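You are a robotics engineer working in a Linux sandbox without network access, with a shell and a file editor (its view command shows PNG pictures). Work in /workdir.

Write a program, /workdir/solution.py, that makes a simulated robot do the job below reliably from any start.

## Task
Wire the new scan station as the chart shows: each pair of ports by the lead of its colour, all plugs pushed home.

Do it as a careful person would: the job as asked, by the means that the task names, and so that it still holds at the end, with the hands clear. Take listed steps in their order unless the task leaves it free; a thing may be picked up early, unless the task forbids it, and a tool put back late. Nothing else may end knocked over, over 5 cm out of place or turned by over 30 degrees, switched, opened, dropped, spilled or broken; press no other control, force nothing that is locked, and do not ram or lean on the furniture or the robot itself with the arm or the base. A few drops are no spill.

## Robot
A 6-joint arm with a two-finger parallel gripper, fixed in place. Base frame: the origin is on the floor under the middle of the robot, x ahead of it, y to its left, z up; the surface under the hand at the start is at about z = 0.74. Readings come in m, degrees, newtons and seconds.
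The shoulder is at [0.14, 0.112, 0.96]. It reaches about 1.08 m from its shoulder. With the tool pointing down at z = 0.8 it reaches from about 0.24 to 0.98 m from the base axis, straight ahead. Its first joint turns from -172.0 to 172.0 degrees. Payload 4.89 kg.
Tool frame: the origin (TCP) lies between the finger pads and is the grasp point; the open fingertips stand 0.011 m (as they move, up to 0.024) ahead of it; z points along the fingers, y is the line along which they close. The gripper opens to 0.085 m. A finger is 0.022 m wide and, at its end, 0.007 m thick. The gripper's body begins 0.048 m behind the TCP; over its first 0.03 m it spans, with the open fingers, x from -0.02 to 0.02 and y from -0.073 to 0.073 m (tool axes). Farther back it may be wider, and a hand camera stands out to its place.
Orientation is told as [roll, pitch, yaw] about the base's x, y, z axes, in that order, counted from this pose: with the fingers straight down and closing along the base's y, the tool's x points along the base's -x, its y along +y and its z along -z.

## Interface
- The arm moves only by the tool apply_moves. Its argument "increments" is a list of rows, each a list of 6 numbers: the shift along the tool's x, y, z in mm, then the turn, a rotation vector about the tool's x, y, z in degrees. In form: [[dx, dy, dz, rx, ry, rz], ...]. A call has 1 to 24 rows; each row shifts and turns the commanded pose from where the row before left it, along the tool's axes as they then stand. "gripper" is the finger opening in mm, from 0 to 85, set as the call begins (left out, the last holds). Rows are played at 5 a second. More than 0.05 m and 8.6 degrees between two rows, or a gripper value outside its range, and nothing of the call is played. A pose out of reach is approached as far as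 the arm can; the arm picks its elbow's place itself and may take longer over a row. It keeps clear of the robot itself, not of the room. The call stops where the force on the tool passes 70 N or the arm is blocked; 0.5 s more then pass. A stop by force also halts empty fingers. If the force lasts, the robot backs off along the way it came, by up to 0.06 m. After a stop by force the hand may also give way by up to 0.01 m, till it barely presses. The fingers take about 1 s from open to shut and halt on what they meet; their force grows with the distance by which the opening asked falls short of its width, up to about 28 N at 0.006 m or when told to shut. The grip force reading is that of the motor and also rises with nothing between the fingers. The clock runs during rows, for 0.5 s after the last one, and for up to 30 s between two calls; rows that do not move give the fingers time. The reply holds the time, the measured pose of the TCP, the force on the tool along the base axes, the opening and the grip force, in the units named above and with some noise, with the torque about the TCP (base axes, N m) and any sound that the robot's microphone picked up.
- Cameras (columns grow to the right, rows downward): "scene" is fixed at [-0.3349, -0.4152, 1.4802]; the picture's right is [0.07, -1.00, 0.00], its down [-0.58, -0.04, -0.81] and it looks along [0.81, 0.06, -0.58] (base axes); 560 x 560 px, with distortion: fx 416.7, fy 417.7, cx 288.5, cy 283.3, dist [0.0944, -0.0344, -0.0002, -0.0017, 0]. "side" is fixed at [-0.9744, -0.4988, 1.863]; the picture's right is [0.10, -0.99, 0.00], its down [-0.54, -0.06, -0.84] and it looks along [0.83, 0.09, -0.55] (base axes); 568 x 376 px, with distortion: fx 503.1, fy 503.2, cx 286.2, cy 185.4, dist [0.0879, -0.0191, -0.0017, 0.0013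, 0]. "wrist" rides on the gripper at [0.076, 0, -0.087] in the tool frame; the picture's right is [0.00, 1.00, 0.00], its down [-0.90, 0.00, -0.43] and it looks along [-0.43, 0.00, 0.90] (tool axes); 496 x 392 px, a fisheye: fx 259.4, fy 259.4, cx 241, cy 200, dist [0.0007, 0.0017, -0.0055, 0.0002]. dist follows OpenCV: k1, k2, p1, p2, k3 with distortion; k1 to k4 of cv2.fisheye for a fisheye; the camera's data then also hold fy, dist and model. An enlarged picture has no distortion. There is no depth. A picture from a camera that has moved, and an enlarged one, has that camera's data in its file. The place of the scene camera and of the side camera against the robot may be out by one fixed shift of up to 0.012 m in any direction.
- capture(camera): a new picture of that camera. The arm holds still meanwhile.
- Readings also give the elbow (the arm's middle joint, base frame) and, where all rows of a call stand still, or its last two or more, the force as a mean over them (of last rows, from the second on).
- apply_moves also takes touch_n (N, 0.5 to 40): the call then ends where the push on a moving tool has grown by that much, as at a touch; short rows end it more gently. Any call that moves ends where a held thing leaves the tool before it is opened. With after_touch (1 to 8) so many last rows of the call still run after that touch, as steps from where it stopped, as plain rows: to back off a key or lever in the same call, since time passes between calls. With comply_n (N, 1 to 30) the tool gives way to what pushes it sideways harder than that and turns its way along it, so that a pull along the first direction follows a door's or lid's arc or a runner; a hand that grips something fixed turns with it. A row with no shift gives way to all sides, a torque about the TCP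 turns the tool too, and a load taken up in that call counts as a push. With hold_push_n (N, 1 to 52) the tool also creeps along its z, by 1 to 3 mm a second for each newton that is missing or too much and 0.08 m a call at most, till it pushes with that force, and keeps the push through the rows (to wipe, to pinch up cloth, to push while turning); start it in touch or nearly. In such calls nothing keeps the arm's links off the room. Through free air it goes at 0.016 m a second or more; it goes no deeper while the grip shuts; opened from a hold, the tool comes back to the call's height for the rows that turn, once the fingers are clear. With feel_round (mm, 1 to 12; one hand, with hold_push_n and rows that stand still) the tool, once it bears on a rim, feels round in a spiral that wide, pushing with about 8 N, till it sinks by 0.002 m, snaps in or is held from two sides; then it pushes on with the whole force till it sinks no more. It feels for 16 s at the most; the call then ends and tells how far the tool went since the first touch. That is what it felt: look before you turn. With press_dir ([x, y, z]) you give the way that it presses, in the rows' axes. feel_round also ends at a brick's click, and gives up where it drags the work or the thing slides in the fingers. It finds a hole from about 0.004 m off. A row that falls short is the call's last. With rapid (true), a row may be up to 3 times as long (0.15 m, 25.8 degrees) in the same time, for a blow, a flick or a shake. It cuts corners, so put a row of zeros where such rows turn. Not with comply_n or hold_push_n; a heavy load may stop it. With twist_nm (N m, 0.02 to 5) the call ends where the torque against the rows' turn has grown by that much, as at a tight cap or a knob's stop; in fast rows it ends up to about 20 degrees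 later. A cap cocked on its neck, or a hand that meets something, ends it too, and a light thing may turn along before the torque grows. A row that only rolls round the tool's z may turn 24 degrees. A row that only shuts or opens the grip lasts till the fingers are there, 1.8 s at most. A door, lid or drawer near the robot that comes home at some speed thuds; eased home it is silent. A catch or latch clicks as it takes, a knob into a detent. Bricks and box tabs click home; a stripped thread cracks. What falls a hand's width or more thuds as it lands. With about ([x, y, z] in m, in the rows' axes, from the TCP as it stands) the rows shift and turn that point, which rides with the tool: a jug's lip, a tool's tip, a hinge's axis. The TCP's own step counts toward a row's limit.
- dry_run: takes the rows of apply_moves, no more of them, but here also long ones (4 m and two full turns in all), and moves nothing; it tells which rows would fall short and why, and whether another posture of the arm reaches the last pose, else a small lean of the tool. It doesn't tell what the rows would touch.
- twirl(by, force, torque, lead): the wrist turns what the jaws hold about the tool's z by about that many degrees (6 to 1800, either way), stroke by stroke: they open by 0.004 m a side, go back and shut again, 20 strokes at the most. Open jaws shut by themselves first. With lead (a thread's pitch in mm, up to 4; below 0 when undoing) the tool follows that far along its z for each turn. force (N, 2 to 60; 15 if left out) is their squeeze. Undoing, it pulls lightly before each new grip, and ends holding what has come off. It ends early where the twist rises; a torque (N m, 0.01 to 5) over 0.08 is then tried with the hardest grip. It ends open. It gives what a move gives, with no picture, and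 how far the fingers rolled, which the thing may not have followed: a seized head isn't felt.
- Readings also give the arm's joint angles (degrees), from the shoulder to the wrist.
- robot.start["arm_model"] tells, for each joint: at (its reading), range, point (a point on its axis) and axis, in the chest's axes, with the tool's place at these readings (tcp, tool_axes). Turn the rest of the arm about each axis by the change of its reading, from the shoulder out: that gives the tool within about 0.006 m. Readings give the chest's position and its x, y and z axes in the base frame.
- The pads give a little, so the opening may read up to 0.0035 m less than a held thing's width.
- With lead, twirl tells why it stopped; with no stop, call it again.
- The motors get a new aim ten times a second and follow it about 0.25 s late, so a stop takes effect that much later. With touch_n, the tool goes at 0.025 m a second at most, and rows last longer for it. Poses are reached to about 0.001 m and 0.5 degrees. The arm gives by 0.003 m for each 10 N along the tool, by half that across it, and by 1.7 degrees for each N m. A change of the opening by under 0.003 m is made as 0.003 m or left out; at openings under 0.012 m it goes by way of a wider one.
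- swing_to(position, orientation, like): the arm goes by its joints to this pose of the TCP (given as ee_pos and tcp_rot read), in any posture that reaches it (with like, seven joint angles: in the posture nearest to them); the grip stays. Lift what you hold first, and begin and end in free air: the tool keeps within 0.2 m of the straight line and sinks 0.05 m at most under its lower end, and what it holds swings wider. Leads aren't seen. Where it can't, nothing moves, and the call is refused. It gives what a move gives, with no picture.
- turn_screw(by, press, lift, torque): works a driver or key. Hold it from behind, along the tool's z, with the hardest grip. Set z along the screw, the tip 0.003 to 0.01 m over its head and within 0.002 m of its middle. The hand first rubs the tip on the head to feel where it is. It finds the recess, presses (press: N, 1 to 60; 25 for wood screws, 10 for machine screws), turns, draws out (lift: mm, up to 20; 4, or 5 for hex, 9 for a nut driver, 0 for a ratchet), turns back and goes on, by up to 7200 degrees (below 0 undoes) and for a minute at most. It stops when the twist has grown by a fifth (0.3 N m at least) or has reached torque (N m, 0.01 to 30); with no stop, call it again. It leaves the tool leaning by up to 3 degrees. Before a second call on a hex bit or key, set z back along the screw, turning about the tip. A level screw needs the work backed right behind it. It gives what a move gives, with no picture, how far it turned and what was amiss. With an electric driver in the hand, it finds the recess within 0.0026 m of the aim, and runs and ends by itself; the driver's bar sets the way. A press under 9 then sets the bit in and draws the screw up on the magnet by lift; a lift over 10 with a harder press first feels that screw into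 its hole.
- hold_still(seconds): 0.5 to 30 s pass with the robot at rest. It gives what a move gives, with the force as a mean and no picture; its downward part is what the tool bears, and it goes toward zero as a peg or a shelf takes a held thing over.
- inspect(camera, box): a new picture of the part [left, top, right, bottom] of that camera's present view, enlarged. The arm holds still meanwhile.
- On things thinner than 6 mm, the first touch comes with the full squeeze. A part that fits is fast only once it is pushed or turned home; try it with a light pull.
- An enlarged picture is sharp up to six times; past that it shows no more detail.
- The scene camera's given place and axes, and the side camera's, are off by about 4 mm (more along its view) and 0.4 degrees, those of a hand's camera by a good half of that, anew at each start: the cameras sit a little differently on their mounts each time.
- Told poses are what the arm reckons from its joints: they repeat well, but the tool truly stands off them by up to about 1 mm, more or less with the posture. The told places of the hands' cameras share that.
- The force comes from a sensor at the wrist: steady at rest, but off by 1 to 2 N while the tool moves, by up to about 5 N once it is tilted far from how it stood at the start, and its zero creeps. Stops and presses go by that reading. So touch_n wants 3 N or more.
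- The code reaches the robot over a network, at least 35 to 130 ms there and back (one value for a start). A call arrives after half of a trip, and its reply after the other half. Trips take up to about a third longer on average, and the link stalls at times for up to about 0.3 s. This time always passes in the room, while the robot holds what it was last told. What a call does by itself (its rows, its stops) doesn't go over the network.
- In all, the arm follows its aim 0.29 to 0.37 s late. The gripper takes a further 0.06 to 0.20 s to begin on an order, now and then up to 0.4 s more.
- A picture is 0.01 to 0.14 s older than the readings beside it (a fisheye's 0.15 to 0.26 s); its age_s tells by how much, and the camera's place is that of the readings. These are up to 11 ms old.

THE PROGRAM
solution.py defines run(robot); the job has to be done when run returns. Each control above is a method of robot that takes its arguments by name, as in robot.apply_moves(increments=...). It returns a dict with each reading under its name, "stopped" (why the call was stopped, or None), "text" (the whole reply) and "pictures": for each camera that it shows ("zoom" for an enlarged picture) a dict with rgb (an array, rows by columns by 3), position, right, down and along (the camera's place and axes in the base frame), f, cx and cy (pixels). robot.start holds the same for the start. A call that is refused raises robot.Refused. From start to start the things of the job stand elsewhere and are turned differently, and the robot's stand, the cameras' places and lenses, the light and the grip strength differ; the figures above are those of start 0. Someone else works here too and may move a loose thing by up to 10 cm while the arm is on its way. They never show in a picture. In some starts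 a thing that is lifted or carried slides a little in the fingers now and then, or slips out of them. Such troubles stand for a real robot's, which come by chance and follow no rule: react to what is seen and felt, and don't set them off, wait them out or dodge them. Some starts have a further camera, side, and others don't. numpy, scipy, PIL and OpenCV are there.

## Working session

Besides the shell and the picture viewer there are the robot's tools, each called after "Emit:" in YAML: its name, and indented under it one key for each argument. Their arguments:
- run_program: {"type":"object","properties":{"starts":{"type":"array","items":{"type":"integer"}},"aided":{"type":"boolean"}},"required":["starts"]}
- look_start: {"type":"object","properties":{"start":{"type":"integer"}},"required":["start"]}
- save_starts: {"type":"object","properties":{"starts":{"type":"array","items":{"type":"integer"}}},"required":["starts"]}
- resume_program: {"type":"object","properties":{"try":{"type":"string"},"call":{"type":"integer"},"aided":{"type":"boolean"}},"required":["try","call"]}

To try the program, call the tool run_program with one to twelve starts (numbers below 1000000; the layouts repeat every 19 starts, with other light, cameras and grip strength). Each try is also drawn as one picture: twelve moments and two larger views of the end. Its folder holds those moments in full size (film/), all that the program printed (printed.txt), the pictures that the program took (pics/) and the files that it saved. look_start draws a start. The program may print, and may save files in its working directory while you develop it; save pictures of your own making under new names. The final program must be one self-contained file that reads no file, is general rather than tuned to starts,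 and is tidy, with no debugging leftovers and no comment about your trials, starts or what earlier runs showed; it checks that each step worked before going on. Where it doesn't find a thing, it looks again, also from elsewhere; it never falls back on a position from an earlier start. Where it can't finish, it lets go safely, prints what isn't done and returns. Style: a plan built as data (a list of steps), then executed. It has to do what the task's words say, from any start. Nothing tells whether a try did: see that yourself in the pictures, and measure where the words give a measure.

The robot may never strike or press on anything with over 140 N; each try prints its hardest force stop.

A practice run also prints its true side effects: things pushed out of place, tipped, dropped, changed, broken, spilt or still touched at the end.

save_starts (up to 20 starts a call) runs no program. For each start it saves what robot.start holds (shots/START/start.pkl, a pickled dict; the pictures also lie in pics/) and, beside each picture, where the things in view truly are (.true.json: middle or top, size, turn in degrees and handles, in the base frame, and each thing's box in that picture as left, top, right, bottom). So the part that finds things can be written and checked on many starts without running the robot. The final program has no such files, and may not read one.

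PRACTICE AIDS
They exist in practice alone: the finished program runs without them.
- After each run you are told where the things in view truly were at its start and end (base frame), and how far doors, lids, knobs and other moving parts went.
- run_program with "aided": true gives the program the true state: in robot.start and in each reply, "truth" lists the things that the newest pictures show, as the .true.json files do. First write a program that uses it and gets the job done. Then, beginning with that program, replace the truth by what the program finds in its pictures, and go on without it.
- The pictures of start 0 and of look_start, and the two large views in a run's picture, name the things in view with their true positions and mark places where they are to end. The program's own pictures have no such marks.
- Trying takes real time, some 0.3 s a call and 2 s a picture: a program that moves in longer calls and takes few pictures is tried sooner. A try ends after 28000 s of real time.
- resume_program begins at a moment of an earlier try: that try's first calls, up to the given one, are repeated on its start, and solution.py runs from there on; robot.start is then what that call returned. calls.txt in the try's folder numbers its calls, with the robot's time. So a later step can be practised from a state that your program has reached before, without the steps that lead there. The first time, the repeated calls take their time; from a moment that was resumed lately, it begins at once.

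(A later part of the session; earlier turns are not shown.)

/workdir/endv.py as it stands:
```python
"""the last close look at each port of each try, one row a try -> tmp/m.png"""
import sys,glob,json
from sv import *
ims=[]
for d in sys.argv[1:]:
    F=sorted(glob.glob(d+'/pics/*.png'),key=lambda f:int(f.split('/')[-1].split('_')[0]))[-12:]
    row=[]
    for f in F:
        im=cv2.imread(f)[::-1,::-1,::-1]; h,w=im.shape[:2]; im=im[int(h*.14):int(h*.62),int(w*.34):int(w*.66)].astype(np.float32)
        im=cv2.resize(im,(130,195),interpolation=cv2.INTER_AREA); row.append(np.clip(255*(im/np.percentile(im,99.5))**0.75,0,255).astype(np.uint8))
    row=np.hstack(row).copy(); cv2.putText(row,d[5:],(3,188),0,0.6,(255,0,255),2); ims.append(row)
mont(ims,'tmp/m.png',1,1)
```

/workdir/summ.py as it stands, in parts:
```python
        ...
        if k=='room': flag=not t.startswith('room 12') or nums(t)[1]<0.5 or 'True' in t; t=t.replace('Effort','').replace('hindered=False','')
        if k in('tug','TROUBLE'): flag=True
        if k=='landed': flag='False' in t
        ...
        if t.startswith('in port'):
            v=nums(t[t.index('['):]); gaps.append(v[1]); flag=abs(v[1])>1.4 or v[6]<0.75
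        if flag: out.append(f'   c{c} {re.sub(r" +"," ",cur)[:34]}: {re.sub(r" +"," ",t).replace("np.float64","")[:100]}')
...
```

Emit:
run_program:
  starts: [32,54,75,84,109,123,143,159,171,193,226,233]

```text
start 32: the program ran to its end; ended at 635 s after 414 calls; force stops 0; side effects: none; picture: runs/019_start32/film.png
truly, at the start (base frame, m): black lead middle [0.644, -0.034, 0.743]; black plug middle [0.701, -0.155, 0.746], turned -172.0 degrees; black plug middle [0.621, -0.165, 0.746], turned -172.0 degrees; blue lead middle [0.538, -0.141, 0.742]; blue plug middle [0.605, -0.255, 0.745], turned -167.0 degrees; blue plug middle [0.527, -0.273, 0.745], turned -167.0 degrees; red lead middle [0.31, -0.354, 0.744]; red plug middle [0.435, -0.349, 0.746], turned -111.0 degrees; red plug middle [0.428, -0.43, 0.746], turned -110.0 degrees; green lead middle [0.28, -0.392, 0.743]; green plug middle [0.396, -0.46, 0.746], turned -136.0 degrees; green plug middle [0.335, -0.513, 0.745], turned -138.0 degrees; yellow lead middle [0.188, -0.549, 0.744]; yellow plug middle [0.3, -0.619, 0.747], turned -137.0 degrees; yellow plug middle [0.242, -0.674, 0.747], turned -138.0 degrees; white lead middle [0.069, -0.571, 0.742]
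truly, at the end (base frame, m): black lead middle [0.621, -0.196, 0.759]; black plug middle [0.757, -0.234, 0.78], turned -135.0 degrees; black plug middle [0.656, -0.335, 0.78], turned -135.0 degrees; blue lead middle [0.553, -0.282, 0.758]; blue plug middle [0.722, -0.269, 0.78], turned -135.0 degrees; blue plug middle [0.539, -0.451, 0.78], turned -135.0 degrees; red lead middle [0.488, -0.384, 0.767]; red plug middle [0.625, -0.366, 0.78], turned -135.0 degrees; red plug middle [0.569, -0.422, 0.78], turned -135.0 degrees; green lead middle [0.336, -0.497, 0.759]; green plug middle [0.48, -0.511, 0.78], turned -135.0 degrees; green plug middle [0.324, -0.667, 0.78], turned -135.0 degrees; yellow lead middle [0.327, -0.488, 0.757]; yellow plug middle [0.452, -0.542, 0.78], turned -135.0 degrees; yellow plug middle [0.392, -0.601, 0.78], turned -135.0 degrees; white lead middle [0.324, -0.551, 0.77]
All plugs are home.

start 54: the program ran to its end; ended at 723 s after 437 calls; force stops 0; side effects: none; picture: runs/019_start54/film.png
truly, at the start (base frame, m): black lead middle [0.657, -0.117, 0.743]; black plug middle [0.761, -0.201, 0.746], turned -146.0 degrees; black plug middle [0.694, -0.246, 0.746], turned -146.0 degrees; blue lead middle [0.448, -0.271, 0.742]; blue plug middle [0.581, -0.257, 0.745], turned -101.0 degrees; blue plug middle [0.565, -0.335, 0.745], turned -101.0 degrees; red lead middle [0.36, -0.389, 0.743]; red plug middle [0.483, -0.442, 0.746], turned -131.0 degrees; red plug middle [0.43, -0.502, 0.746], turned -130.0 degrees; green lead middle [0.261, -0.394, 0.743]; green plug middle [0.395, -0.43, 0.745], turned -121.0 degrees; green plug middle [0.341, -0.494, 0.745], turned -122.0 degrees; yellow lead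 middle [0.135, -0.582, 0.745]; yellow plug middle [0.266, -0.577, 0.747], turned -109.0 degrees; yellow plug middle [0.252, -0.657, 0.747], turned -106.0 degrees; white lead middle [0.129, -0.593, 0.743]
truly, at the end (base frame, m): black lead middle [0.617, -0.2, 0.758]; black plug middle [0.757, -0.234, 0.78], turned -135.0 degrees; black plug middle [0.656, -0.335, 0.78], turned -135.0 degrees; blue lead middle [0.553, -0.283, 0.76]; blue plug middle [0.722, -0.269, 0.78], turned -135.0 degrees; blue plug middle [0.539, -0.451, 0.78], turned -135.0 degrees; red lead middle [0.506, -0.307, 0.76]; red plug middle [0.625, -0.366, 0.78], turned -135.0 degrees; red plug middle [0.569, -0.422, 0.78], turned -135.0 degrees; green lead middle [0.362, -0.498, 0.76]; green plug middle [0.48, -0.511, 0.78], turned -135.0 degrees; green plug middle [0.324, -0.667, 0.78], turned -135.0 degrees; yellow lead middle [0.363, -0.487, 0.761]; yellow plug middle [0.451, -0.542, 0.78], turned -135.0 degrees; yellow plug middle [0.392, -0.601, 0.78], turned -135.0 degrees; white lead middle [0.327, -0.547, 0.77]
Trying again: the yellow plug has slid in the fingers.
All plugs are home.

start 75: the program ran to its end; ended at 642 s after 401 calls; force stops 0; side effects: none; picture: runs/019_start75/film.png
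truly, at the start (base frame, m): black lead middle [0.622, -0.182, 0.742]; black plug middle [0.713, -0.28, 0.746], turned -155.0 degrees; black plug middle [0.64, -0.314, 0.746], turned -155.0 degrees; blue lead middle [0.485, -0.312, 0.742]; blue plug middle [0.606, -0.368, 0.745], turned -133.0 degrees; blue plug middle [0.552, -0.427, 0.745], turned -133.0 degrees; red lead middle [0.452, -0.53, 0.743]; red plug middle [0.584, -0.513, 0.746], turned -102.0 degrees; red plug middle [0.57, -0.592, 0.746], turned -102.0 degrees; green lead middle [0.382, -0.474, 0.744]; green plug middle [0.505, -0.533, 0.746], turned -135.0 degrees; green plug middle [0.447, -0.587, 0.746], turned -130.0 degrees; yellow lead middle [0.271, -0.651, 0.743]; yellow plug middle [0.399, -0.694, 0.747], turned -126.0 degrees; yellow plug middle [0.352, -0.759, 0.747], turned -126.0 degrees; white lead middle [0.135, -0.614, 0.739]
truly, at the end (base frame, m): black lead middle [0.728, -0.302, 0.758]; black plug middle [0.863, -0.34, 0.78], turned -135.0 degrees; black plug middle [0.762, -0.441, 0.78], turned -135.0 degrees; blue lead middle [0.659, -0.389, 0.76]; blue plug middle [0.828, -0.375, 0.78], turned -135.0 degrees; blue plug middle [0.645, -0.558, 0.78], turned -135.0 degrees; red lead middle [0.619, -0.407, 0.759]; red plug middle [0.731, -0.472, 0.78], turned -135.0 degrees; red plug middle [0.675, -0.528, 0.78], turned -135.0 degrees; green lead middle [0.426, -0.613, 0.76]; green plug middle [0.586, -0.617, 0.78], turned -135.0 degrees; green plug middle [0.43, -0.773, 0.78], turned -135.0 degrees; yellow lead middle [0.438, -0.589, 0.758]; yellow plug middle [0.558, -0.648, 0.78], turned -135.0 degrees; yellow plug middle [0.498, -0.708, 0.78], turned -135.0 degrees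; white lead middle [0.43, -0.657, 0.768]
All plugs are home.

start 84: the program ran to its end; ended at 682 s after 429 calls; force stops 0; side effects: none; picture: runs/019_start84/film.png
truly, at the start (base frame, m): black lead middle [0.571, -0.067, 0.742]; black plug middle [0.646, -0.177, 0.746], turned -163.0 degrees; black plug middle [0.569, -0.2, 0.746], turned -163.0 degrees; blue lead middle [0.586, -0.159, 0.744]; blue plug middle [0.694, -0.238, 0.745], turned -148.0 degrees; blue plug middle [0.626, -0.279, 0.745], turned -148.0 degrees; red lead middle [0.454, -0.277, 0.743]; red plug middle [0.573, -0.335, 0.746], turned -133.0 degrees; red plug middle [0.519, -0.393, 0.746], turned -133.0 degrees; green lead middle [0.409, -0.381, 0.742]; green plug middle [0.498, -0.481, 0.745], turned -156.0 degrees; green plug middle [0.424, -0.513, 0.745], turned -156.0 degrees; yellow lead middle [0.287, -0.519, 0.743]; yellow plug middle [0.408, -0.579, 0.747], turned -134.0 degrees; yellow plug middle [0.353, -0.637, 0.747], turned -134.0 degrees; white lead middle [0.226, -0.454, 0.743]
truly, at the end (base frame, m): black lead middle [0.684, -0.206, 0.761]; black plug middle [0.828, -0.234, 0.78], turned -135.0 degrees; black plug middle [0.727, -0.335, 0.78], turned -135.0 degrees; blue lead middle [0.647, -0.272, 0.765]; blue plug middle [0.792, -0.269, 0.78], turned -135.0 degrees; blue plug middle [0.61, -0.451, 0.78], turned -135.0 degrees; red lead middle [0.583, -0.302, 0.758]; red plug middle [0.696, -0.366, 0.78], turned -135.0 degrees; red plug middle [0.64, -0.422, 0.78], turned -135.0 degrees; green lead middle [0.391, -0.506, 0.759]; green plug middle [0.55, -0.511, 0.78], turned -135.0 degrees; green plug middle [0.394, -0.667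, 0.78], turned -135.0 degrees; yellow lead middle [0.398, -0.487, 0.758]; yellow plug middle [0.522, -0.542, 0.78], turned -135.0 degrees; yellow plug middle [0.463, -0.602, 0.78], turned -135.0 degrees; white lead middle [0.395, -0.55, 0.77]
All plugs are home.

start 109: the program ran to its end; ended at 621 s after 396 calls; force stops 0; side effects: none; picture: runs/019_start109/film.png
truly, at the start (base frame, m): black lead middle [0.799, -0.118, 0.743]; black plug middle [0.907, -0.197, 0.746], turned -144.0 degrees; black plug middle [0.842, -0.244, 0.746], turned -144.0 degrees; blue lead middle [0.653, -0.229, 0.742]; blue plug middle [0.774, -0.283, 0.745], turned -132.0 degrees; blue plug middle [0.721, -0.343, 0.745], turned -130.0 degrees; red lead middle [0.672, -0.316, 0.743]; red plug middle [0.788, -0.378, 0.746], turned -135.0 degrees; red plug middle [0.732, -0.436, 0.746], turned -134.0 degrees; green lead middle [0.568, -0.338, 0.742]; green plug middle [0.668, -0.426, 0.745], turned -149.0 degrees; green plug middle [0.599, -0.467, 0.745], turned -149.0 degrees; yellow lead middle [0.458, -0.483, 0.743]; yellow plug middle [0.528, -0.599, 0.747], turned -166.0 degrees; yellow plug middle [0.45, -0.618, 0.747], turned -166.0 degrees; white lead middle [0.286, -0.691, 0.742]
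truly, at the end (base frame, m): black lead middle [0.794, -0.235, 0.759]; black plug middle [0.934, -0.269, 0.78], turned -135.0 degrees; black plug middle [0.833, -0.371, 0.78], turned -135.0 degrees; blue lead middle [0.729, -0.317, 0.762]; blue plug middle [0.898, -0.305, 0.78], turned -135.0 degrees; blue plug middle [0.716, -0.487, 0.78], turned -135.0 degrees; red lead middle [0.681, -0.346, 0.758]; red plug middle [0.802, -0.402, 0.78], turned -135.0 degrees; red plug middle [0.746, -0.457, 0.78], turned -135.0 degrees; green lead middle [0.497, -0.542, 0.758]; green plug middle [0.656, -0.546, 0.78], turned -135.0 degrees; green plug middle [0.5, -0.703, 0.78], turned -135.0 degrees; yellow lead middle [0.51, -0.516, 0.759]; yellow plug middle [0.628, -0.577, 0.78], turned -135.0 degrees; yellow plug middle [0.569, -0.637, 0.78], turned -135.0 degrees; white lead middle [0.501, -0.586, 0.77]
All plugs are home.

start 123: the program ran to its end; ended at 718 s after 418 calls; force stops 0; side effects: none; picture: runs/019_start123/film.png
truly, at the start (base frame, m): black lead middle [0.689, 0.023, 0.743]; black plug middle [0.776, -0.078, 0.746], turned -157.0 degrees; black plug middle [0.703, -0.11, 0.746], turned -157.0 degrees; blue lead middle [0.549, -0.202, 0.742]; blue plug middle [0.682, -0.199, 0.745], turned -106.0 degrees; blue plug middle [0.66, -0.276, 0.745], turned -106.0 degrees; red lead middle [0.452, -0.308, 0.743]; red plug middle [0.585, -0.312, 0.746], turned -109.0 degrees; red plug middle [0.558, -0.388, 0.746], turned -109.0 degrees; green lead middle [0.382, -0.374, 0.742]; green plug middle [0.512, -0.406, 0.745], turned -121.0 degrees; green plug middle [0.47, -0.474, 0.745], turned -121.0 degrees; yellow lead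 middle [0.271, -0.289, 0.742]; yellow plug middle [0.381, -0.366, 0.747], turned -143.0 degrees; yellow plug middle [0.318, -0.416, 0.747], turned -142.0 degrees; white lead middle [0.116, -0.512, 0.742]
truly, at the end (base frame, m): black lead middle [0.688, -0.129, 0.76]; black plug middle [0.828, -0.163, 0.78], turned -135.0 degrees; black plug middle [0.727, -0.264, 0.78], turned -135.0 degrees; blue lead middle [0.622, -0.213, 0.76]; blue plug middle [0.792, -0.199, 0.78], turned -135.0 degrees; blue plug middle [0.61, -0.381, 0.78], turned -135.0 degrees; red lead middle [0.58, -0.234, 0.758]; red plug middle [0.696, -0.296, 0.78], turned -135.0 degrees; red plug middle [0.64, -0.351, 0.78], turned -135.0 degrees; green lead middle [0.391, -0.436, 0.758]; green plug middle [0.551, -0.44, 0.78], turned -135.0 degrees; green plug middle [0.394, -0.597, 0.78], turned -135.0 degrees; yellow lead middle [0.399, -0.416, 0.759]; yellow plug middle [0.522, -0.471, 0.78], turned -135.0 degrees; yellow plug middle [0.463, -0.531, 0.78], turned -135.0 degrees; white lead middle [0.395, -0.48, 0.77]
All plugs are home.

start 143: the program ran to its end; ended at 685 s after 421 calls; force stops 0; side effects: none; picture: runs/019_start143/film.png
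truly, at the start (base frame, m): black lead middle [0.707, -0.194, 0.743]; black plug middle [0.812, -0.276, 0.746], turned -145.0 degrees; black plug middle [0.746, -0.321, 0.746], turned -145.0 degrees; blue lead middle [0.524, -0.312, 0.742]; blue plug middle [0.657, -0.307, 0.745], turned -106.0 degrees; blue plug middle [0.636, -0.385, 0.745], turned -106.0 degrees; red lead middle [0.48, -0.421, 0.743]; red plug middle [0.601, -0.478, 0.746], turned -133.0 degrees; red plug middle [0.549, -0.533, 0.746], turned -132.0 degrees; green lead middle [0.421, -0.461, 0.743]; green plug middle [0.502, -0.563, 0.745], turned -155.0 degrees; green plug middle [0.437, -0.595, 0.745], turned -158.0 degrees; yellow lead middle [0.3, -0.562, 0.743]; yellow plug middle [0.411, -0.64, 0.747], turned -142.0 degrees; yellow plug middle [0.348, -0.688, 0.747], turned -142.0 degrees; white lead middle [0.152, -0.645, 0.742]
truly, at the end (base frame, m): black lead middle [0.69, -0.269, 0.758]; black plug middle [0.828, -0.305, 0.78], turned -135.0 degrees; black plug middle [0.727, -0.406, 0.78], turned -135.0 degrees; blue lead middle [0.623, -0.354, 0.759]; blue plug middle [0.792, -0.34, 0.78], turned -135.0 degrees; blue plug middle [0.61, -0.522, 0.78], turned -135.0 degrees; red lead middle [0.555, -0.432, 0.762]; red plug middle [0.696, -0.437, 0.78], turned -135.0 degrees; red plug middle [0.64, -0.493, 0.78], turned -135.0 degrees; green lead middle [0.429, -0.562, 0.762]; green plug middle [0.551, -0.581, 0.78], turned -136.0 degrees; green plug middle [0.394, -0.738, 0.78], turned -136.0 degrees; yellow lead middle [0.404, -0.552, 0.757]; yellow plug middle [0.522, -0.613, 0.78], turned -135.0 degrees; yellow plug middle [0.463, -0.672, 0.78], turned -135.0 degrees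; white lead middle [0.396, -0.621, 0.77]
All plugs are home.

start 159: the program ran to its end; ended at 627 s after 390 calls; force stops 0; side effects: none; picture: runs/019_start159/film.png
truly, at the start (base frame, m): black lead middle [0.607, -0.275, 0.743]; black plug middle [0.739, -0.297, 0.746], turned -117.0 degrees; black plug middle [0.703, -0.368, 0.746], turned -117.0 degrees; blue lead middle [0.482, -0.32, 0.744]; blue plug middle [0.609, -0.353, 0.745], turned -117.0 degrees; blue plug middle [0.575, -0.413, 0.746], turned -121.0 degrees; red lead middle [0.486, -0.417, 0.743]; red plug middle [0.587, -0.504, 0.746], turned -148.0 degrees; red plug middle [0.52, -0.546, 0.746], turned -148.0 degrees; green lead middle [0.361, -0.449, 0.742]; green plug middle [0.445, -0.553, 0.745], turned -159.0 degrees; green plug middle [0.371, -0.582, 0.745], turned -159.0 degrees; yellow lead middle [0.292, -0.607, 0.743]; yellow plug middle [0.416, -0.661, 0.747], turned -131.0 degrees; yellow plug middle [0.364, -0.722, 0.747], turned -131.0 degrees; white lead middle [0.133, -0.739, 0.742]
truly, at the end (base frame, m): black lead middle [0.657, -0.302, 0.758]; black plug middle [0.792, -0.34, 0.78], turned -135.0 degrees; black plug middle [0.691, -0.441, 0.78], turned -135.0 degrees; blue lead middle [0.588, -0.388, 0.762]; blue plug middle [0.757, -0.375, 0.78], turned -135.0 degrees; blue plug middle [0.574, -0.558, 0.78], turned -135.0 degrees; red lead middle [0.549, -0.407, 0.759]; red plug middle [0.66, -0.472, 0.78], turned -135.0 degrees; red plug middle [0.604, -0.528, 0.78], turned -135.0 degrees; green lead middle [0.357, -0.611, 0.759]; green plug middle [0.515, -0.617, 0.78], turned -135.0 degrees; green plug middle [0.359,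 -0.773, 0.78], turned -135.0 degrees; yellow lead middle [0.366, -0.59, 0.758]; yellow plug middle [0.487, -0.648, 0.78], turned -135.0 degrees; yellow plug middle [0.427, -0.708, 0.78], turned -135.0 degrees; white lead middle [0.359, -0.657, 0.77]
All plugs are home.

start 171: the program ran to its end; ended at 645 s after 408 calls; force stops 0; side effects: none; picture: runs/019_start171/film.png
truly, at the start (base frame, m): black lead middle [0.766, 0.007, 0.743]; black plug middle [0.89, -0.04, 0.746], turned -128.0 degrees; black plug middle [0.841, -0.103, 0.746], turned -128.0 degrees; blue lead middle [0.649, -0.04, 0.742]; blue plug middle [0.726, -0.149, 0.745], turned -162.0 degrees; blue plug middle [0.65, -0.173, 0.745], turned -162.0 degrees; red lead middle [0.467, -0.255, 0.745]; red plug middle [0.591, -0.331, 0.746], turned -129.0 degrees; red plug middle [0.514, -0.364, 0.746], turned -130.0 degrees; green lead middle [0.42, -0.225, 0.742]; green plug middle [0.551, -0.25, 0.745], turned -119.0 degrees; green plug middle [0.514, -0.321, 0.745], turned -118.0 degrees; yellow lead middle [0.374, -0.353, 0.743]; yellow plug middle [0.453, -0.458, 0.747], turned -159.0 degrees; yellow plug middle [0.382, -0.491, 0.747], turned -162.0 degrees; white lead middle [0.186, -0.532, 0.742]
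truly, at the end (base frame, m): black lead middle [0.723, -0.094, 0.76]; black plug middle [0.863, -0.128, 0.78], turned -135.0 degrees; black plug middle [0.762, -0.229, 0.78], turned -135.0 degrees; blue lead middle [0.659, -0.176, 0.762]; blue plug middle [0.828, -0.163, 0.78], turned -135.0 degrees; blue plug middle [0.645, -0.345, 0.78], turned -135.0 degrees; red lead middle [0.618, -0.197, 0.758]; red plug middle [0.731, -0.26, 0.78], turned -135.0 degrees; red plug middle [0.675, -0.316, 0.78], turned -135.0 degrees; green lead middle [0.427, -0.4, 0.76]; green plug middle [0.586, -0.405, 0.78], turned -135.0 degrees; green plug middle [0.43, -0.561, 0.78], turned -135.0 degrees; yellow lead middle [0.439, -0.376, 0.757]; yellow plug middle [0.557, -0.436, 0.78], turned -135.0 degrees; yellow plug middle [0.498, -0.495, 0.78], turned -135.0 degrees; white lead middle [0.43, -0.444, 0.77]
All plugs are home.

start 193: the program ran to its end; ended at 679 s after 419 calls; force stops 0; side effects: none; picture: runs/019_start193/film.png
truly, at the start (base frame, m): black lead middle [0.648, -0.109, 0.743]; black plug middle [0.771, -0.161, 0.746], turned -130.0 degrees; black plug middle [0.719, -0.222, 0.746], turned -130.0 degrees; blue lead middle [0.438, -0.141, 0.742]; blue plug middle [0.558, -0.201, 0.745], turned -132.0 degrees; blue plug middle [0.504, -0.254, 0.746], turned -135.0 degrees; red lead middle [0.49, -0.239, 0.743]; red plug middle [0.609, -0.297, 0.746], turned -133.0 degrees; red plug middle [0.555, -0.356, 0.746], turned -133.0 degrees; green lead middle [0.425, -0.314, 0.742]; green plug middle [0.53, -0.398, 0.745], turned -148.0 degrees; green plug middle [0.463, -0.441, 0.745], turned -148.0 degrees; yellow lead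 middle [0.279, -0.332, 0.743]; yellow plug middle [0.403, -0.386, 0.747], turned -131.0 degrees; yellow plug middle [0.351, -0.447, 0.747], turned -131.0 degrees; white lead middle [0.262, -0.485, 0.742]
truly, at the end (base frame, m): black lead middle [0.692, -0.125, 0.759]; black plug middle [0.828, -0.163, 0.78], turned -135.0 degrees; black plug middle [0.727, -0.264, 0.78], turned -135.0 degrees; blue lead middle [0.624, -0.211, 0.762]; blue plug middle [0.792, -0.198, 0.78], turned -135.0 degrees; blue plug middle [0.61, -0.381, 0.78], turned -135.0 degrees; red lead middle [0.584, -0.231, 0.759]; red plug middle [0.696, -0.295, 0.78], turned -135.0 degrees; red plug middle [0.64, -0.351, 0.78], turned -135.0 degrees; green lead middle [0.39, -0.436, 0.761]; green plug middle [0.55, -0.44, 0.78], turned -135.0 degrees; green plug middle [0.394, -0.596, 0.78], turned -135.0 degrees; yellow lead middle [0.412, -0.404, 0.758]; yellow plug middle [0.522, -0.471, 0.78], turned -135.0 degrees; yellow plug middle [0.463, -0.531, 0.78], turned -135.0 degrees; white lead middle [0.397, -0.482, 0.762]
All plugs are home.

start 226: the program ran to its end; ended at 621 s after 400 calls; force stops 0; side effects: none; picture: runs/019_start226/film.png
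truly, at the start (base frame, m): black lead middle [0.689, 0.036, 0.743]; black plug middle [0.806, -0.028, 0.746], turned -136.0 degrees; black plug middle [0.748, -0.083, 0.746], turned -136.0 degrees; blue lead middle [0.597, -0.062, 0.743]; blue plug middle [0.689, -0.159, 0.745], turned -152.0 degrees; blue plug middle [0.62, -0.193, 0.745], turned -157.0 degrees; red lead middle [0.619, -0.157, 0.743]; red plug middle [0.695, -0.275, 0.746], turned -165.0 degrees; red plug middle [0.613, -0.282, 0.746], turned -155.0 degrees; green lead middle [0.434, -0.3, 0.742]; green plug middle [0.531, -0.392, 0.745], turned -151.0 degrees; green plug middle [0.462, -0.431, 0.745], turned -151.0 degrees; yellow lead middle [0.294, -0.421, 0.743]; yellow plug middle [0.424, -0.458, 0.747], turned -123.0 degrees; yellow plug middle [0.381, -0.525, 0.747], turned -123.0 degrees; white lead middle [0.133, -0.453, 0.742]
truly, at the end (base frame, m): black lead middle [0.723, -0.094, 0.76]; black plug middle [0.863, -0.128, 0.78], turned -135.0 degrees; black plug middle [0.762, -0.229, 0.78], turned -135.0 degrees; blue lead middle [0.659, -0.176, 0.762]; blue plug middle [0.827, -0.163, 0.78], turned -135.0 degrees; blue plug middle [0.645, -0.346, 0.78], turned -135.0 degrees; red lead middle [0.617, -0.198, 0.758]; red plug middle [0.731, -0.26, 0.78], turned -135.0 degrees; red plug middle [0.675, -0.316, 0.78], turned -135.0 degrees; green lead middle [0.427, -0.4, 0.759]; green plug middle [0.586, -0.405, 0.78], turned -135.0 degrees; green plug middle [0.429, -0.561, 0.78], turned -135.0 degrees; yellow lead middle [0.433, -0.381, 0.758]; yellow plug middle [0.557, -0.436, 0.78], turned -135.0 degrees; yellow plug middle [0.498, -0.496, 0.78], turned -135.0 degrees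; white lead middle [0.43, -0.445, 0.77]
All plugs are home.

start 233: the program ran to its end; ended at 609 s after 391 calls; force stops 0; side effects: none; picture: runs/019_start233/film.png
truly, at the start (base frame, m): black lead middle [0.616, -0.002, 0.743]; black plug middle [0.734, -0.063, 0.746], turned -135.0 degrees; black plug middle [0.678, -0.12, 0.746], turned -135.0 degrees; blue lead middle [0.507, -0.178, 0.742]; blue plug middle [0.631, -0.226, 0.745], turned -129.0 degrees; blue plug middle [0.581, -0.289, 0.745], turned -129.0 degrees; red lead middle [0.409, -0.24, 0.743]; red plug middle [0.53, -0.297, 0.746], turned -133.0 degrees; red plug middle [0.475, -0.356, 0.746], turned -133.0 degrees; green lead middle [0.307, -0.292, 0.744]; green plug middle [0.428, -0.371, 0.745], turned -138.0 degrees; green plug middle [0.352, -0.402, 0.748], turned -132.0 degrees; yellow lead middle [0.299, -0.413, 0.743]; yellow plug middle [0.378, -0.523, 0.747], turned -163.0 degrees; yellow plug middle [0.301, -0.547, 0.747], turned -163.0 degrees; white lead middle [0.082, -0.415, 0.742]
truly, at the end (base frame, m): black lead middle [0.617, -0.129, 0.76]; black plug middle [0.757, -0.163, 0.78], turned -135.0 degrees; black plug middle [0.656, -0.264, 0.78], turned -135.0 degrees; blue lead middle [0.553, -0.211, 0.761]; blue plug middle [0.721, -0.199, 0.78], turned -135.0 degrees; blue plug middle [0.539, -0.381, 0.78], turned -135.0 degrees; red lead middle [0.515, -0.229, 0.759]; red plug middle [0.625, -0.296, 0.78], turned -135.0 degrees; red plug middle [0.569, -0.351, 0.78], turned -135.0 degrees; green lead middle [0.321, -0.436, 0.759]; green plug middle [0.48, -0.44, 0.78], turned -135.0 degrees; green plug middle [0.323, -0.596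, 0.78], turned -135.0 degrees; yellow lead middle [0.328, -0.416, 0.758]; yellow plug middle [0.452, -0.471, 0.78], turned -135.0 degrees; yellow plug middle [0.392, -0.531, 0.78], turned -135.0 degrees; white lead middle [0.324, -0.48, 0.77]
All plugs are home.
```

```bash
cd /workdir; sed -i "s/if k in('tug','TROUBLE'): flag=True/if k in('tug','TROUBLE'): flag=True\n        if k=='drawn': flag='False' in t/; s/flag=abs(v\[1\])>1.4 or v\[6\]<0.75/flag=v[1]<-0.1 or v[1]>1.3 or v[6]<0.75 or abs(v[3]-90)>0.9/" summ.py; python3 summ.py runs/019_*; python3 endv.py runs/019_start{32,54,75,84,109,123,143,159}
```

```text
019_start109 yel yel gre gre red blu blu red blu bla bla whi whi  | gaps 0.08 1.16 | min support [0.99, 1.0, 0.96] | snaps 18
   c206 blue TERMINAL 1 [-146. -112. 5.5] : tug (1, 0, 90, 'lift', 7, 'tilt', 0, 'room', 5.8, 'gain', 17.9, 'worth', 17.2, 0)
   c276 black POWER A [-303. -96. 6.5]: room 20 1.71 (grips=1, tugs=[], moves=0, )
   c280 black POWER A [-303. -96. 6.5]: landed False [ 0.36 0.46 -0.44]
019_start123 blu red red blu blu bla bla gre yel gre yel yel yel whi whi  | gaps 0.66 1.77 | min support [0.96, 0.89, 0.91] | snaps 16
   c30 blue TERMINAL 1 [-152. -52. 5.5] m: tug (0, -20, -15, 'lift', 28, 'tilt', 24, 'room', 6.4, 'gain', 10.3, 'worth', 12.8, 0)
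   c145 blue PRINTER USB [-222. -91. 5.5]: in port PRINTER USB [0.67 1.77 0. ] [90.2 0. 0. ] 1.0
   c234 yellow NETWORK LAN [ 189. -198. 7.: tug (0, 0, -45, 'lift', 28, 'tilt', 0, 'room', 17.5, 'gain', 25.0, 'worth', 26.7, 0)
   c303 yellow TERMINAL LAN [ 107. -173. 7: room 28 -6.67 (grips=1, tugs=[], moves=0, )
   c303 yellow TERMINAL LAN [ 107. -173. 7: tug (4, 0, -75, 'lift', 7, 'tilt', 0, 'room', 11.2, 'gain', 12.0, 'worth', 10.9, 1)
019_start143 blu bla bla blu red blu red yel yel gre gre blu gre whi whi  | gaps 0.06 0.94 | min support [0.78, 0.87, 0.96] | snaps 19
   c30 blue PRINTER USB [-228. -133. 5.5]: tug (1, -80, 15, 'lift', 7, 'tilt', 0, 'room', 51.5, 'gain', 16.1, 'worth', 16.8, 0)
   c100 blue TERMINAL 1 [-159. -93. 5.5] m: tug (2, 0, -45, 'lift', 7, 'tilt', 0, 'room', 35.7, 'gain', 9.0, 'worth', 10.7, 0)
   c257 green TERMINAL 3 [ 21. -48. 5.5]: room None -inf (grips=1, tugs=[], moves=0, )
   c257 green TERMINAL 3 [ 21. -48. 5.5]: tug (2, 0, -45, 'lift', 7, 'tilt', 0, 'room', -0.8, 'gain', 12.0, 'worth', 4.7, 0)
   c379 white SCALE USB [ 325. -142. 5.5]: above [ 324.13 -141.32 5.5 ] [17.6 0. 0. ] 0.78 moved [-0.87 0.68 0. ]
   c400 white SCALE USB [ 325. -142. 5.5]: in port SCANNER USB [-0.69 0.56 0. ] [89.1 0. 0. ] 1.0
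019_start159 bla bla blu blu blu red red yel yel gre gre whi whi  | gaps 0.06 1.09 | min support [0.84, 1.0, 0.97] | snaps 15
   c112 blue PRINTER USB [-211. -134. 5.5]: above [-211.21 -132.7 5.5 ] [115.1 0. 0. ] 0.84 moved [-0.21 1.3 0. ]
   c112 blue PRINTER USB [-211. -134. 5.5]: room 28 -6.67 (grips=1, tugs=[], moves=0, )
   c112 blue PRINTER USB [-211. -134. 5.5]: tug (1, -20, -30, 'lift', 7, 'tilt', 0, 'room', 14.8, 'gain', 12.0, 'worth', 14.6, 0)
   c181 red TERMINAL DC [-10. -61. 6.5]: room 28 2.35 (grips=1, tugs=[], moves=0, )
019_start171 blu red red yel yel gre gre blu blu blu bla bla whi whi  | gaps 0.12 0.68 | min support [0.94, 1.0, 0.93] | snaps 20
   c30 blue TERMINAL 1 [-169. -133. 5.5] : tug (1, -60, 30, 'lift', 7, 'tilt', 0, 'room', 48.0, 'gain', 25.0, 'worth', 26.3, 0)
   c33 blue TERMINAL 1 [-169. -133. 5.5] : landed False [-0. -0.01 0.57]
   c76 red TERMINAL DC [ 68. -94. 6.5]: landed False [-1.2 -0.23 0.03]
   c188 green TERMINAL 3 [ -40. -145. 5.5]: landed False [0.64 0.11 0.28]
   c216 blue PRINTER USB [-239. -97. 5.5]: landed False [ 0.36 -0.18 0.43]
   c240 blue TERMINAL 1 [-193. -156. 5.5]: room 20 -3.8 (grips=1, tugs=[], moves=1, )
   c240 blue TERMINAL 1 [-193. -156. 5.5]: tug (1, -20, 15, 'lift', 7, 'tilt', 0, 'room', 21.4, 'gain', 12.0, 'worth', 15.0, 0)
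   c341 white TERMINAL 2 [381. -76. 5.5]: landed False [-0.68 -0.03 0.43]
   c369 white SCALE USB [ 321. -109. 5.5]: landed False [ 0.17 -0.12 0.33]
019_start193 bla bla blu blu red red yel gre gre whi whi gre yel yel yel  | gaps 0.44 1.31 | min support [0.73, 0.76, 1.0] | snaps 18
   c74 black POWER A [-231. -49. 6.5]: in port POWER A [0.44 1.31 0. ] [90.3 0. 0. ] 1.0
   c192 yellow TERMINAL LAN [ 107. -159. 7: tug (1, -60, -15, 'lift', 7, 'tilt', 0, 'room', 7.9, 'gain', 11.9, 'worth', 13.5, 0)
   c236 green SCANNER USB [104. -75. 5.5] : tug (1, -60, 15, 'lift', 7, 'tilt', 0, 'room', 29.0, 'gain', 24.0, 'worth', 25.5, 0)
   c304 green SCANNER USB [ 105. -119. 5.5: above [ 103.82 -121.38 5.5 ] [63.5 0. 0. ] 0.73 moved [-1.18 -2.38 0. ]
   c332 yellow TERMINAL LAN [ 142. -189. 7: room 12 -3.67 (grips=1, tugs=[], moves=1, )
   c332 yellow TERMINAL LAN [ 142. -189. 7: tug (0, 40, 15, 'lift', 4, 'tilt', 0, 'room', 9.4, 'gain', 8.0, 'worth', 8.0, 0)
   c350 yellow TERMINAL LAN [ 124. -151. 7: close [ 123.05 -149.99 7.02] [101.1 0.4 -0.1] 0.76
   c376 yellow NETWORK LAN [ 176. -142. 7.: room 28 2.13 (grips=1, tugs=[], moves=0, )
019_start226 red red blu blu bla bla gre gre yel yel gre whi whi  | gaps -0.16 1.32 | min support [0.92, 0.89, 0.98] | snaps 16
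   c57 red POWER B [-126. -28. 6.5]: room 20 3.23 (grips=1, tugs=[], moves=0, )
   c106 blue PRINTER USB [-206. -115. 5.5]: in port PRINTER USB [ 1.02 -0.16 0. ] [90. 0. 0.] 1.0
   c233 green SCANNER USB [147. -83. 5.5] : tug (0, 20, 30, 'lift', 28, 'tilt', 0, 'room', 13.9, 'gain', 15.0, 'worth', 17.0, 0)
   c397 white TERMINAL 2 [ 273. -188. 5.5]: in port SCANNER USB [-0.04 1.32 0. ] [89.8 0. 0. ] 1.0
   c399 white TERMINAL 2 [ 273. -188. 5.5]: in port SCALE USB [0.03 1.32 0. ] [89.5 0. 0. ] 1.0
019_start233 blu red blu red bla bla yel gre yel yel gre whi whi  | gaps 0.66 1.15 | min support [0.8, 0.83, 0.89] | snaps 18
   c196 yellow NETWORK LAN [243. -67. 7.] : tug (1, 0, -60, 'lift', 7, 'tilt', 0, 'room', 34.1, 'gain', 25.0, 'worth', 26.6, 0)
   c240 yellow TERMINAL LAN [172. -29. 7.]: above [170.09 -28.62 7. ] [62.1 0. 0. ] 0.8 moved [-1.91 0.38 0. ]
   c242 yellow TERMINAL LAN [172. -29. 7.]: close [172.29 -28.09 7.17] [62.3 0.3 -0. ] 0.83
   c349 white SCALE USB [ 337. -200. 5.5]: above [ 336.15 -198.47 5.5 ] [1.3 0. 0. ] 0.81 moved [-0.85 1.53 0. ]
019_start32 blu blu bla bla gre gre yel yel gre red red red whi whi  | gaps 0.58 1.58 | min support [0.96, 1.0, 0.96] | snaps 20
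   c170 green SCANNER USB [ 147. -114. 5.5: tug (2, 0, 30, 'lift', 7, 'tilt', 0, 'room', 44.8, 'gain', 11.7, 'worth', 14.0, 0)
   c272 red TERMINAL DC [ 26. -107. 6.5]: room 12 -1.38 (grips=1, tugs=[], moves=0, )
   c272 red TERMINAL DC [ 26. -107. 6.5]: tug (0, 20, 15, 'lift', 28, 'tilt', 0, 'room', 2.1, 'gain', 12.0, 'worth', 14.5, 0)
   c405 white TERMINAL 2 [ 260. -138. 5.5]: in port TERMINAL DC [0.36 1.58 0. ] [89.9 0. 0. ] 1.0
019_start54 bla blu bla blu blu red red gre yel yel yel gre gre whi whi  | gaps 0.7 1.3 | min support [0.63, 0.84, 0.93] | snaps 18
   c59 blue PRINTER USB [-209. -122. 5.5]: tug (1, -60, -15, 'lift', 7, 'tilt', 0, 'room', 15.0, 'gain', 25.0, 'worth', 26.5, 0)
   c158 red POWER B [ -9. -61. 6.5]: room 28 6.18 (grips=1, tugs=[], moves=0, )
   c221 green TERMINAL 3 [ -80. -104. 5.5]: above [ -79.5 -104.01 5.5 ] [97.9 0. 0. ] 0.63 moved [ 0.5 -0.01 0. ]
   c221 green TERMINAL 3 [ -80. -104. 5.5]: room 12 -10.66 (grips=1, tugs=[], moves=0, )
   c221 green TERMINAL 3 [ -80. -104. 5.5]: tug (7, -60, 0, 'lift', 7, 'tilt', 0, 'room', 4.7, 'gain', -19.5, 'worth', -20.9, -1)
   c239 yellow TERMINAL LAN [ 241. -121. 7: close [ 241.45 -121.17 14. ] [117.8 27.8 2.3] 0.84
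   c245 yellow TERMINAL LAN [ 241. -121. 7: held [-7.74 -0.07 -2.07] [ 0. -16.4 -0.1] 0.93
   c249 yellow TERMINAL LAN [ 241. -121. 7: TROUBLE the yellow plug has slid in the fingers
   c259 yellow TERMINAL LAN [246. -98. 7.]: close [245.57 -97.37 7.06] [74.3 0.6 -0.1] 0.84
   c395 white SCALE USB [ 341. -163. 5.5]: above [ 339.97 -162.73 5.5 ] [9.9 0. 0. ] 0.78 moved [-1.03 0.27 0. ]
   c414 white SCALE USB [ 341. -163. 5.5]: in port SCALE USB [-0.51 0.89 0. ] [88.8 0. 0. ] 0.99
019_start75 bla bla blu blu yel yel gre gre red red red whi whi whi  | gaps 0.24 1.21 | min support [0.91, 0.67, 0.98] | snaps 13
   c140 yellow TERMINAL LAN [229. -93. 7.]: close [228.58 -93.05 7.05] [99.2 0.2 -0. ] 0.76
   c168 yellow NETWORK LAN [308. -81. 7.]: close [307.08 -79.7 7.13] [88.7 0.2 -0.1] 0.67
   c274 red TERMINAL DC [ 33. -40. 6.5]: room None -inf (grips=1, tugs=[], moves=0, )
   c274 red TERMINAL DC [ 33. -40. 6.5]: tug (1, -60, 0, 'lift', 7, 'tilt', 0, 'room', 3.3, 'gain', 12.0, 'worth', 13.6, 0)
   c345 white TERMINAL 2 [ 143. -184. 5.5]: room 28 -5.26 (grips=1, tugs=[], moves=0, )
   c345 white TERMINAL 2 [ 143. -184. 5.5]: tug (0, 40, -30, 'lift', 4, 'tilt', 24, 'room', -1.3, 'gain', 9.7, 'worth', -0.7, 0)
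019_start84 blu red bla blu red red blu bla gre whi yel yel gre whi  | gaps 0.22 1.56 | min support [0.86, 0.92, 0.99] | snaps 17
   c69 red POWER B [ -99. -122. 6.5] make: tug (1, -60, -30, 'lift', 7, 'tilt', 0, 'room', 47.0, 'gain', 25.0, 'worth', 26.3, 0)
   c123 blue TERMINAL 1 [-175. -121. 5.5] : tug (1, -20, 45, 'lift', 7, 'tilt', 0, 'room', 20.9, 'gain', 25.0, 'worth', 27.0, 0)
   c296 white TERMINAL 2 [ 245. -150. 5.5]: in port TERMINAL 2 [-1.02 1.56 0. ] [90.2 0. 0. ] 0.99
```

View /workdir/tmp/m.png

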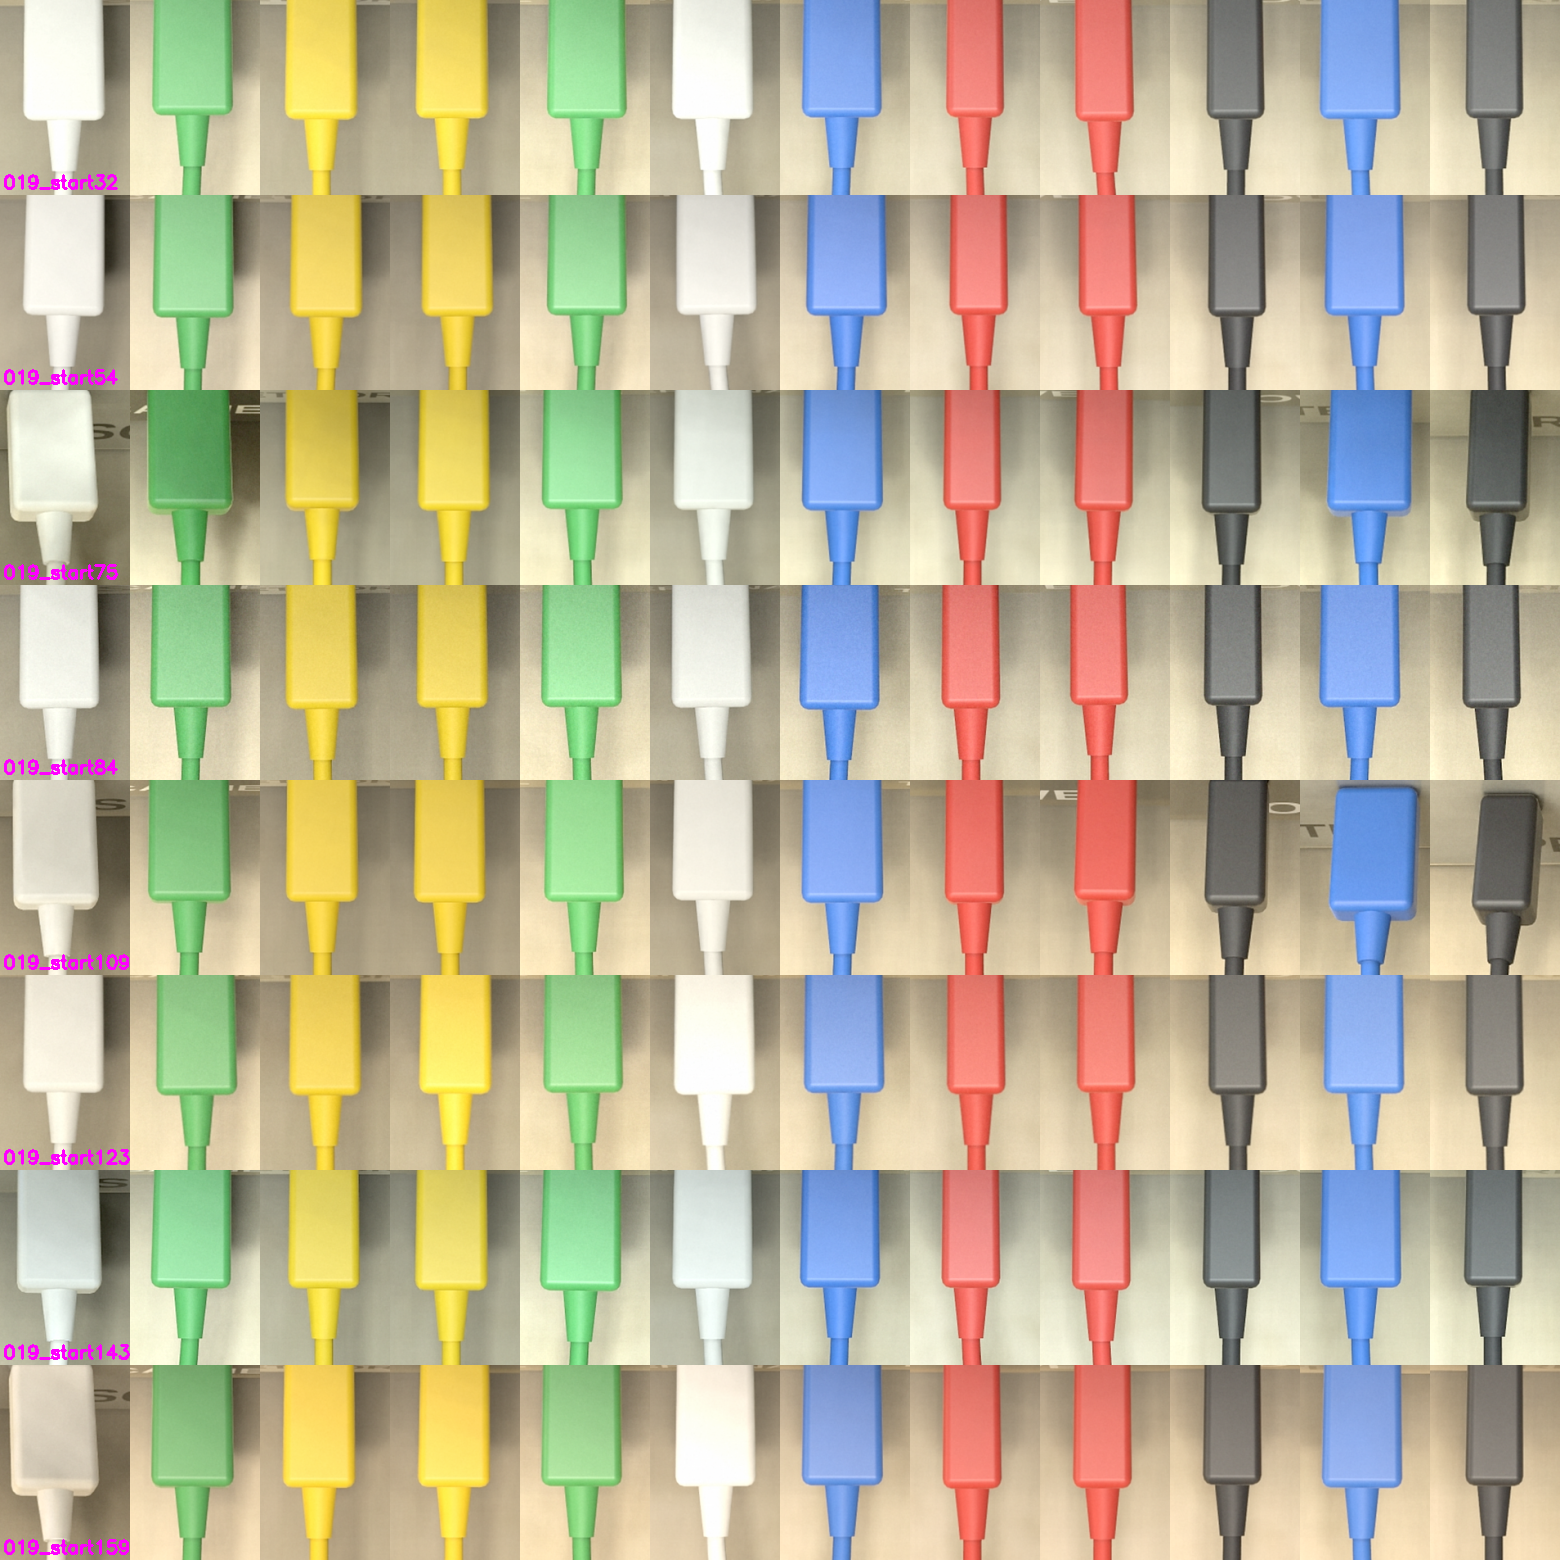

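```bash
cd /workdir && sed -i 's/im\[int(h\*.14):int(h\*.62),int(w\*.34):int(w\*.66)\]/im[0:int(h*.42),int(w*.29):int(w*.71)]/; s/(130,195)/(130,130)/; s/(3,188)/(3,125)/' endv.py; python3 endv.py runs/019_*; grep "in port" runs/019_start143/dbg.txt | grep "TERMINAL 3\|SCANNER"; ls runs/019_start143/film | tail -3
```

```text
[c292 t484]  in port TERMINAL 3 [-0.25  0.76  0.  ] [89.8  0.   0. ] 1.0
[c345 t570]  in port SCANNER USB [-0.6   0.48  0.  ] [89.3  0.   0. ] 1.0
[c400 t664]  in port SCANNER USB [-0.69  0.56  0.  ] [89.1  0.   0. ] 1.0
[c406 t669]  in port TERMINAL 3 [-0.31  0.58  0.  ] [89.3  0.   0. ] 1.0
09_464s.png
10_641s.png
11_685s.png
```

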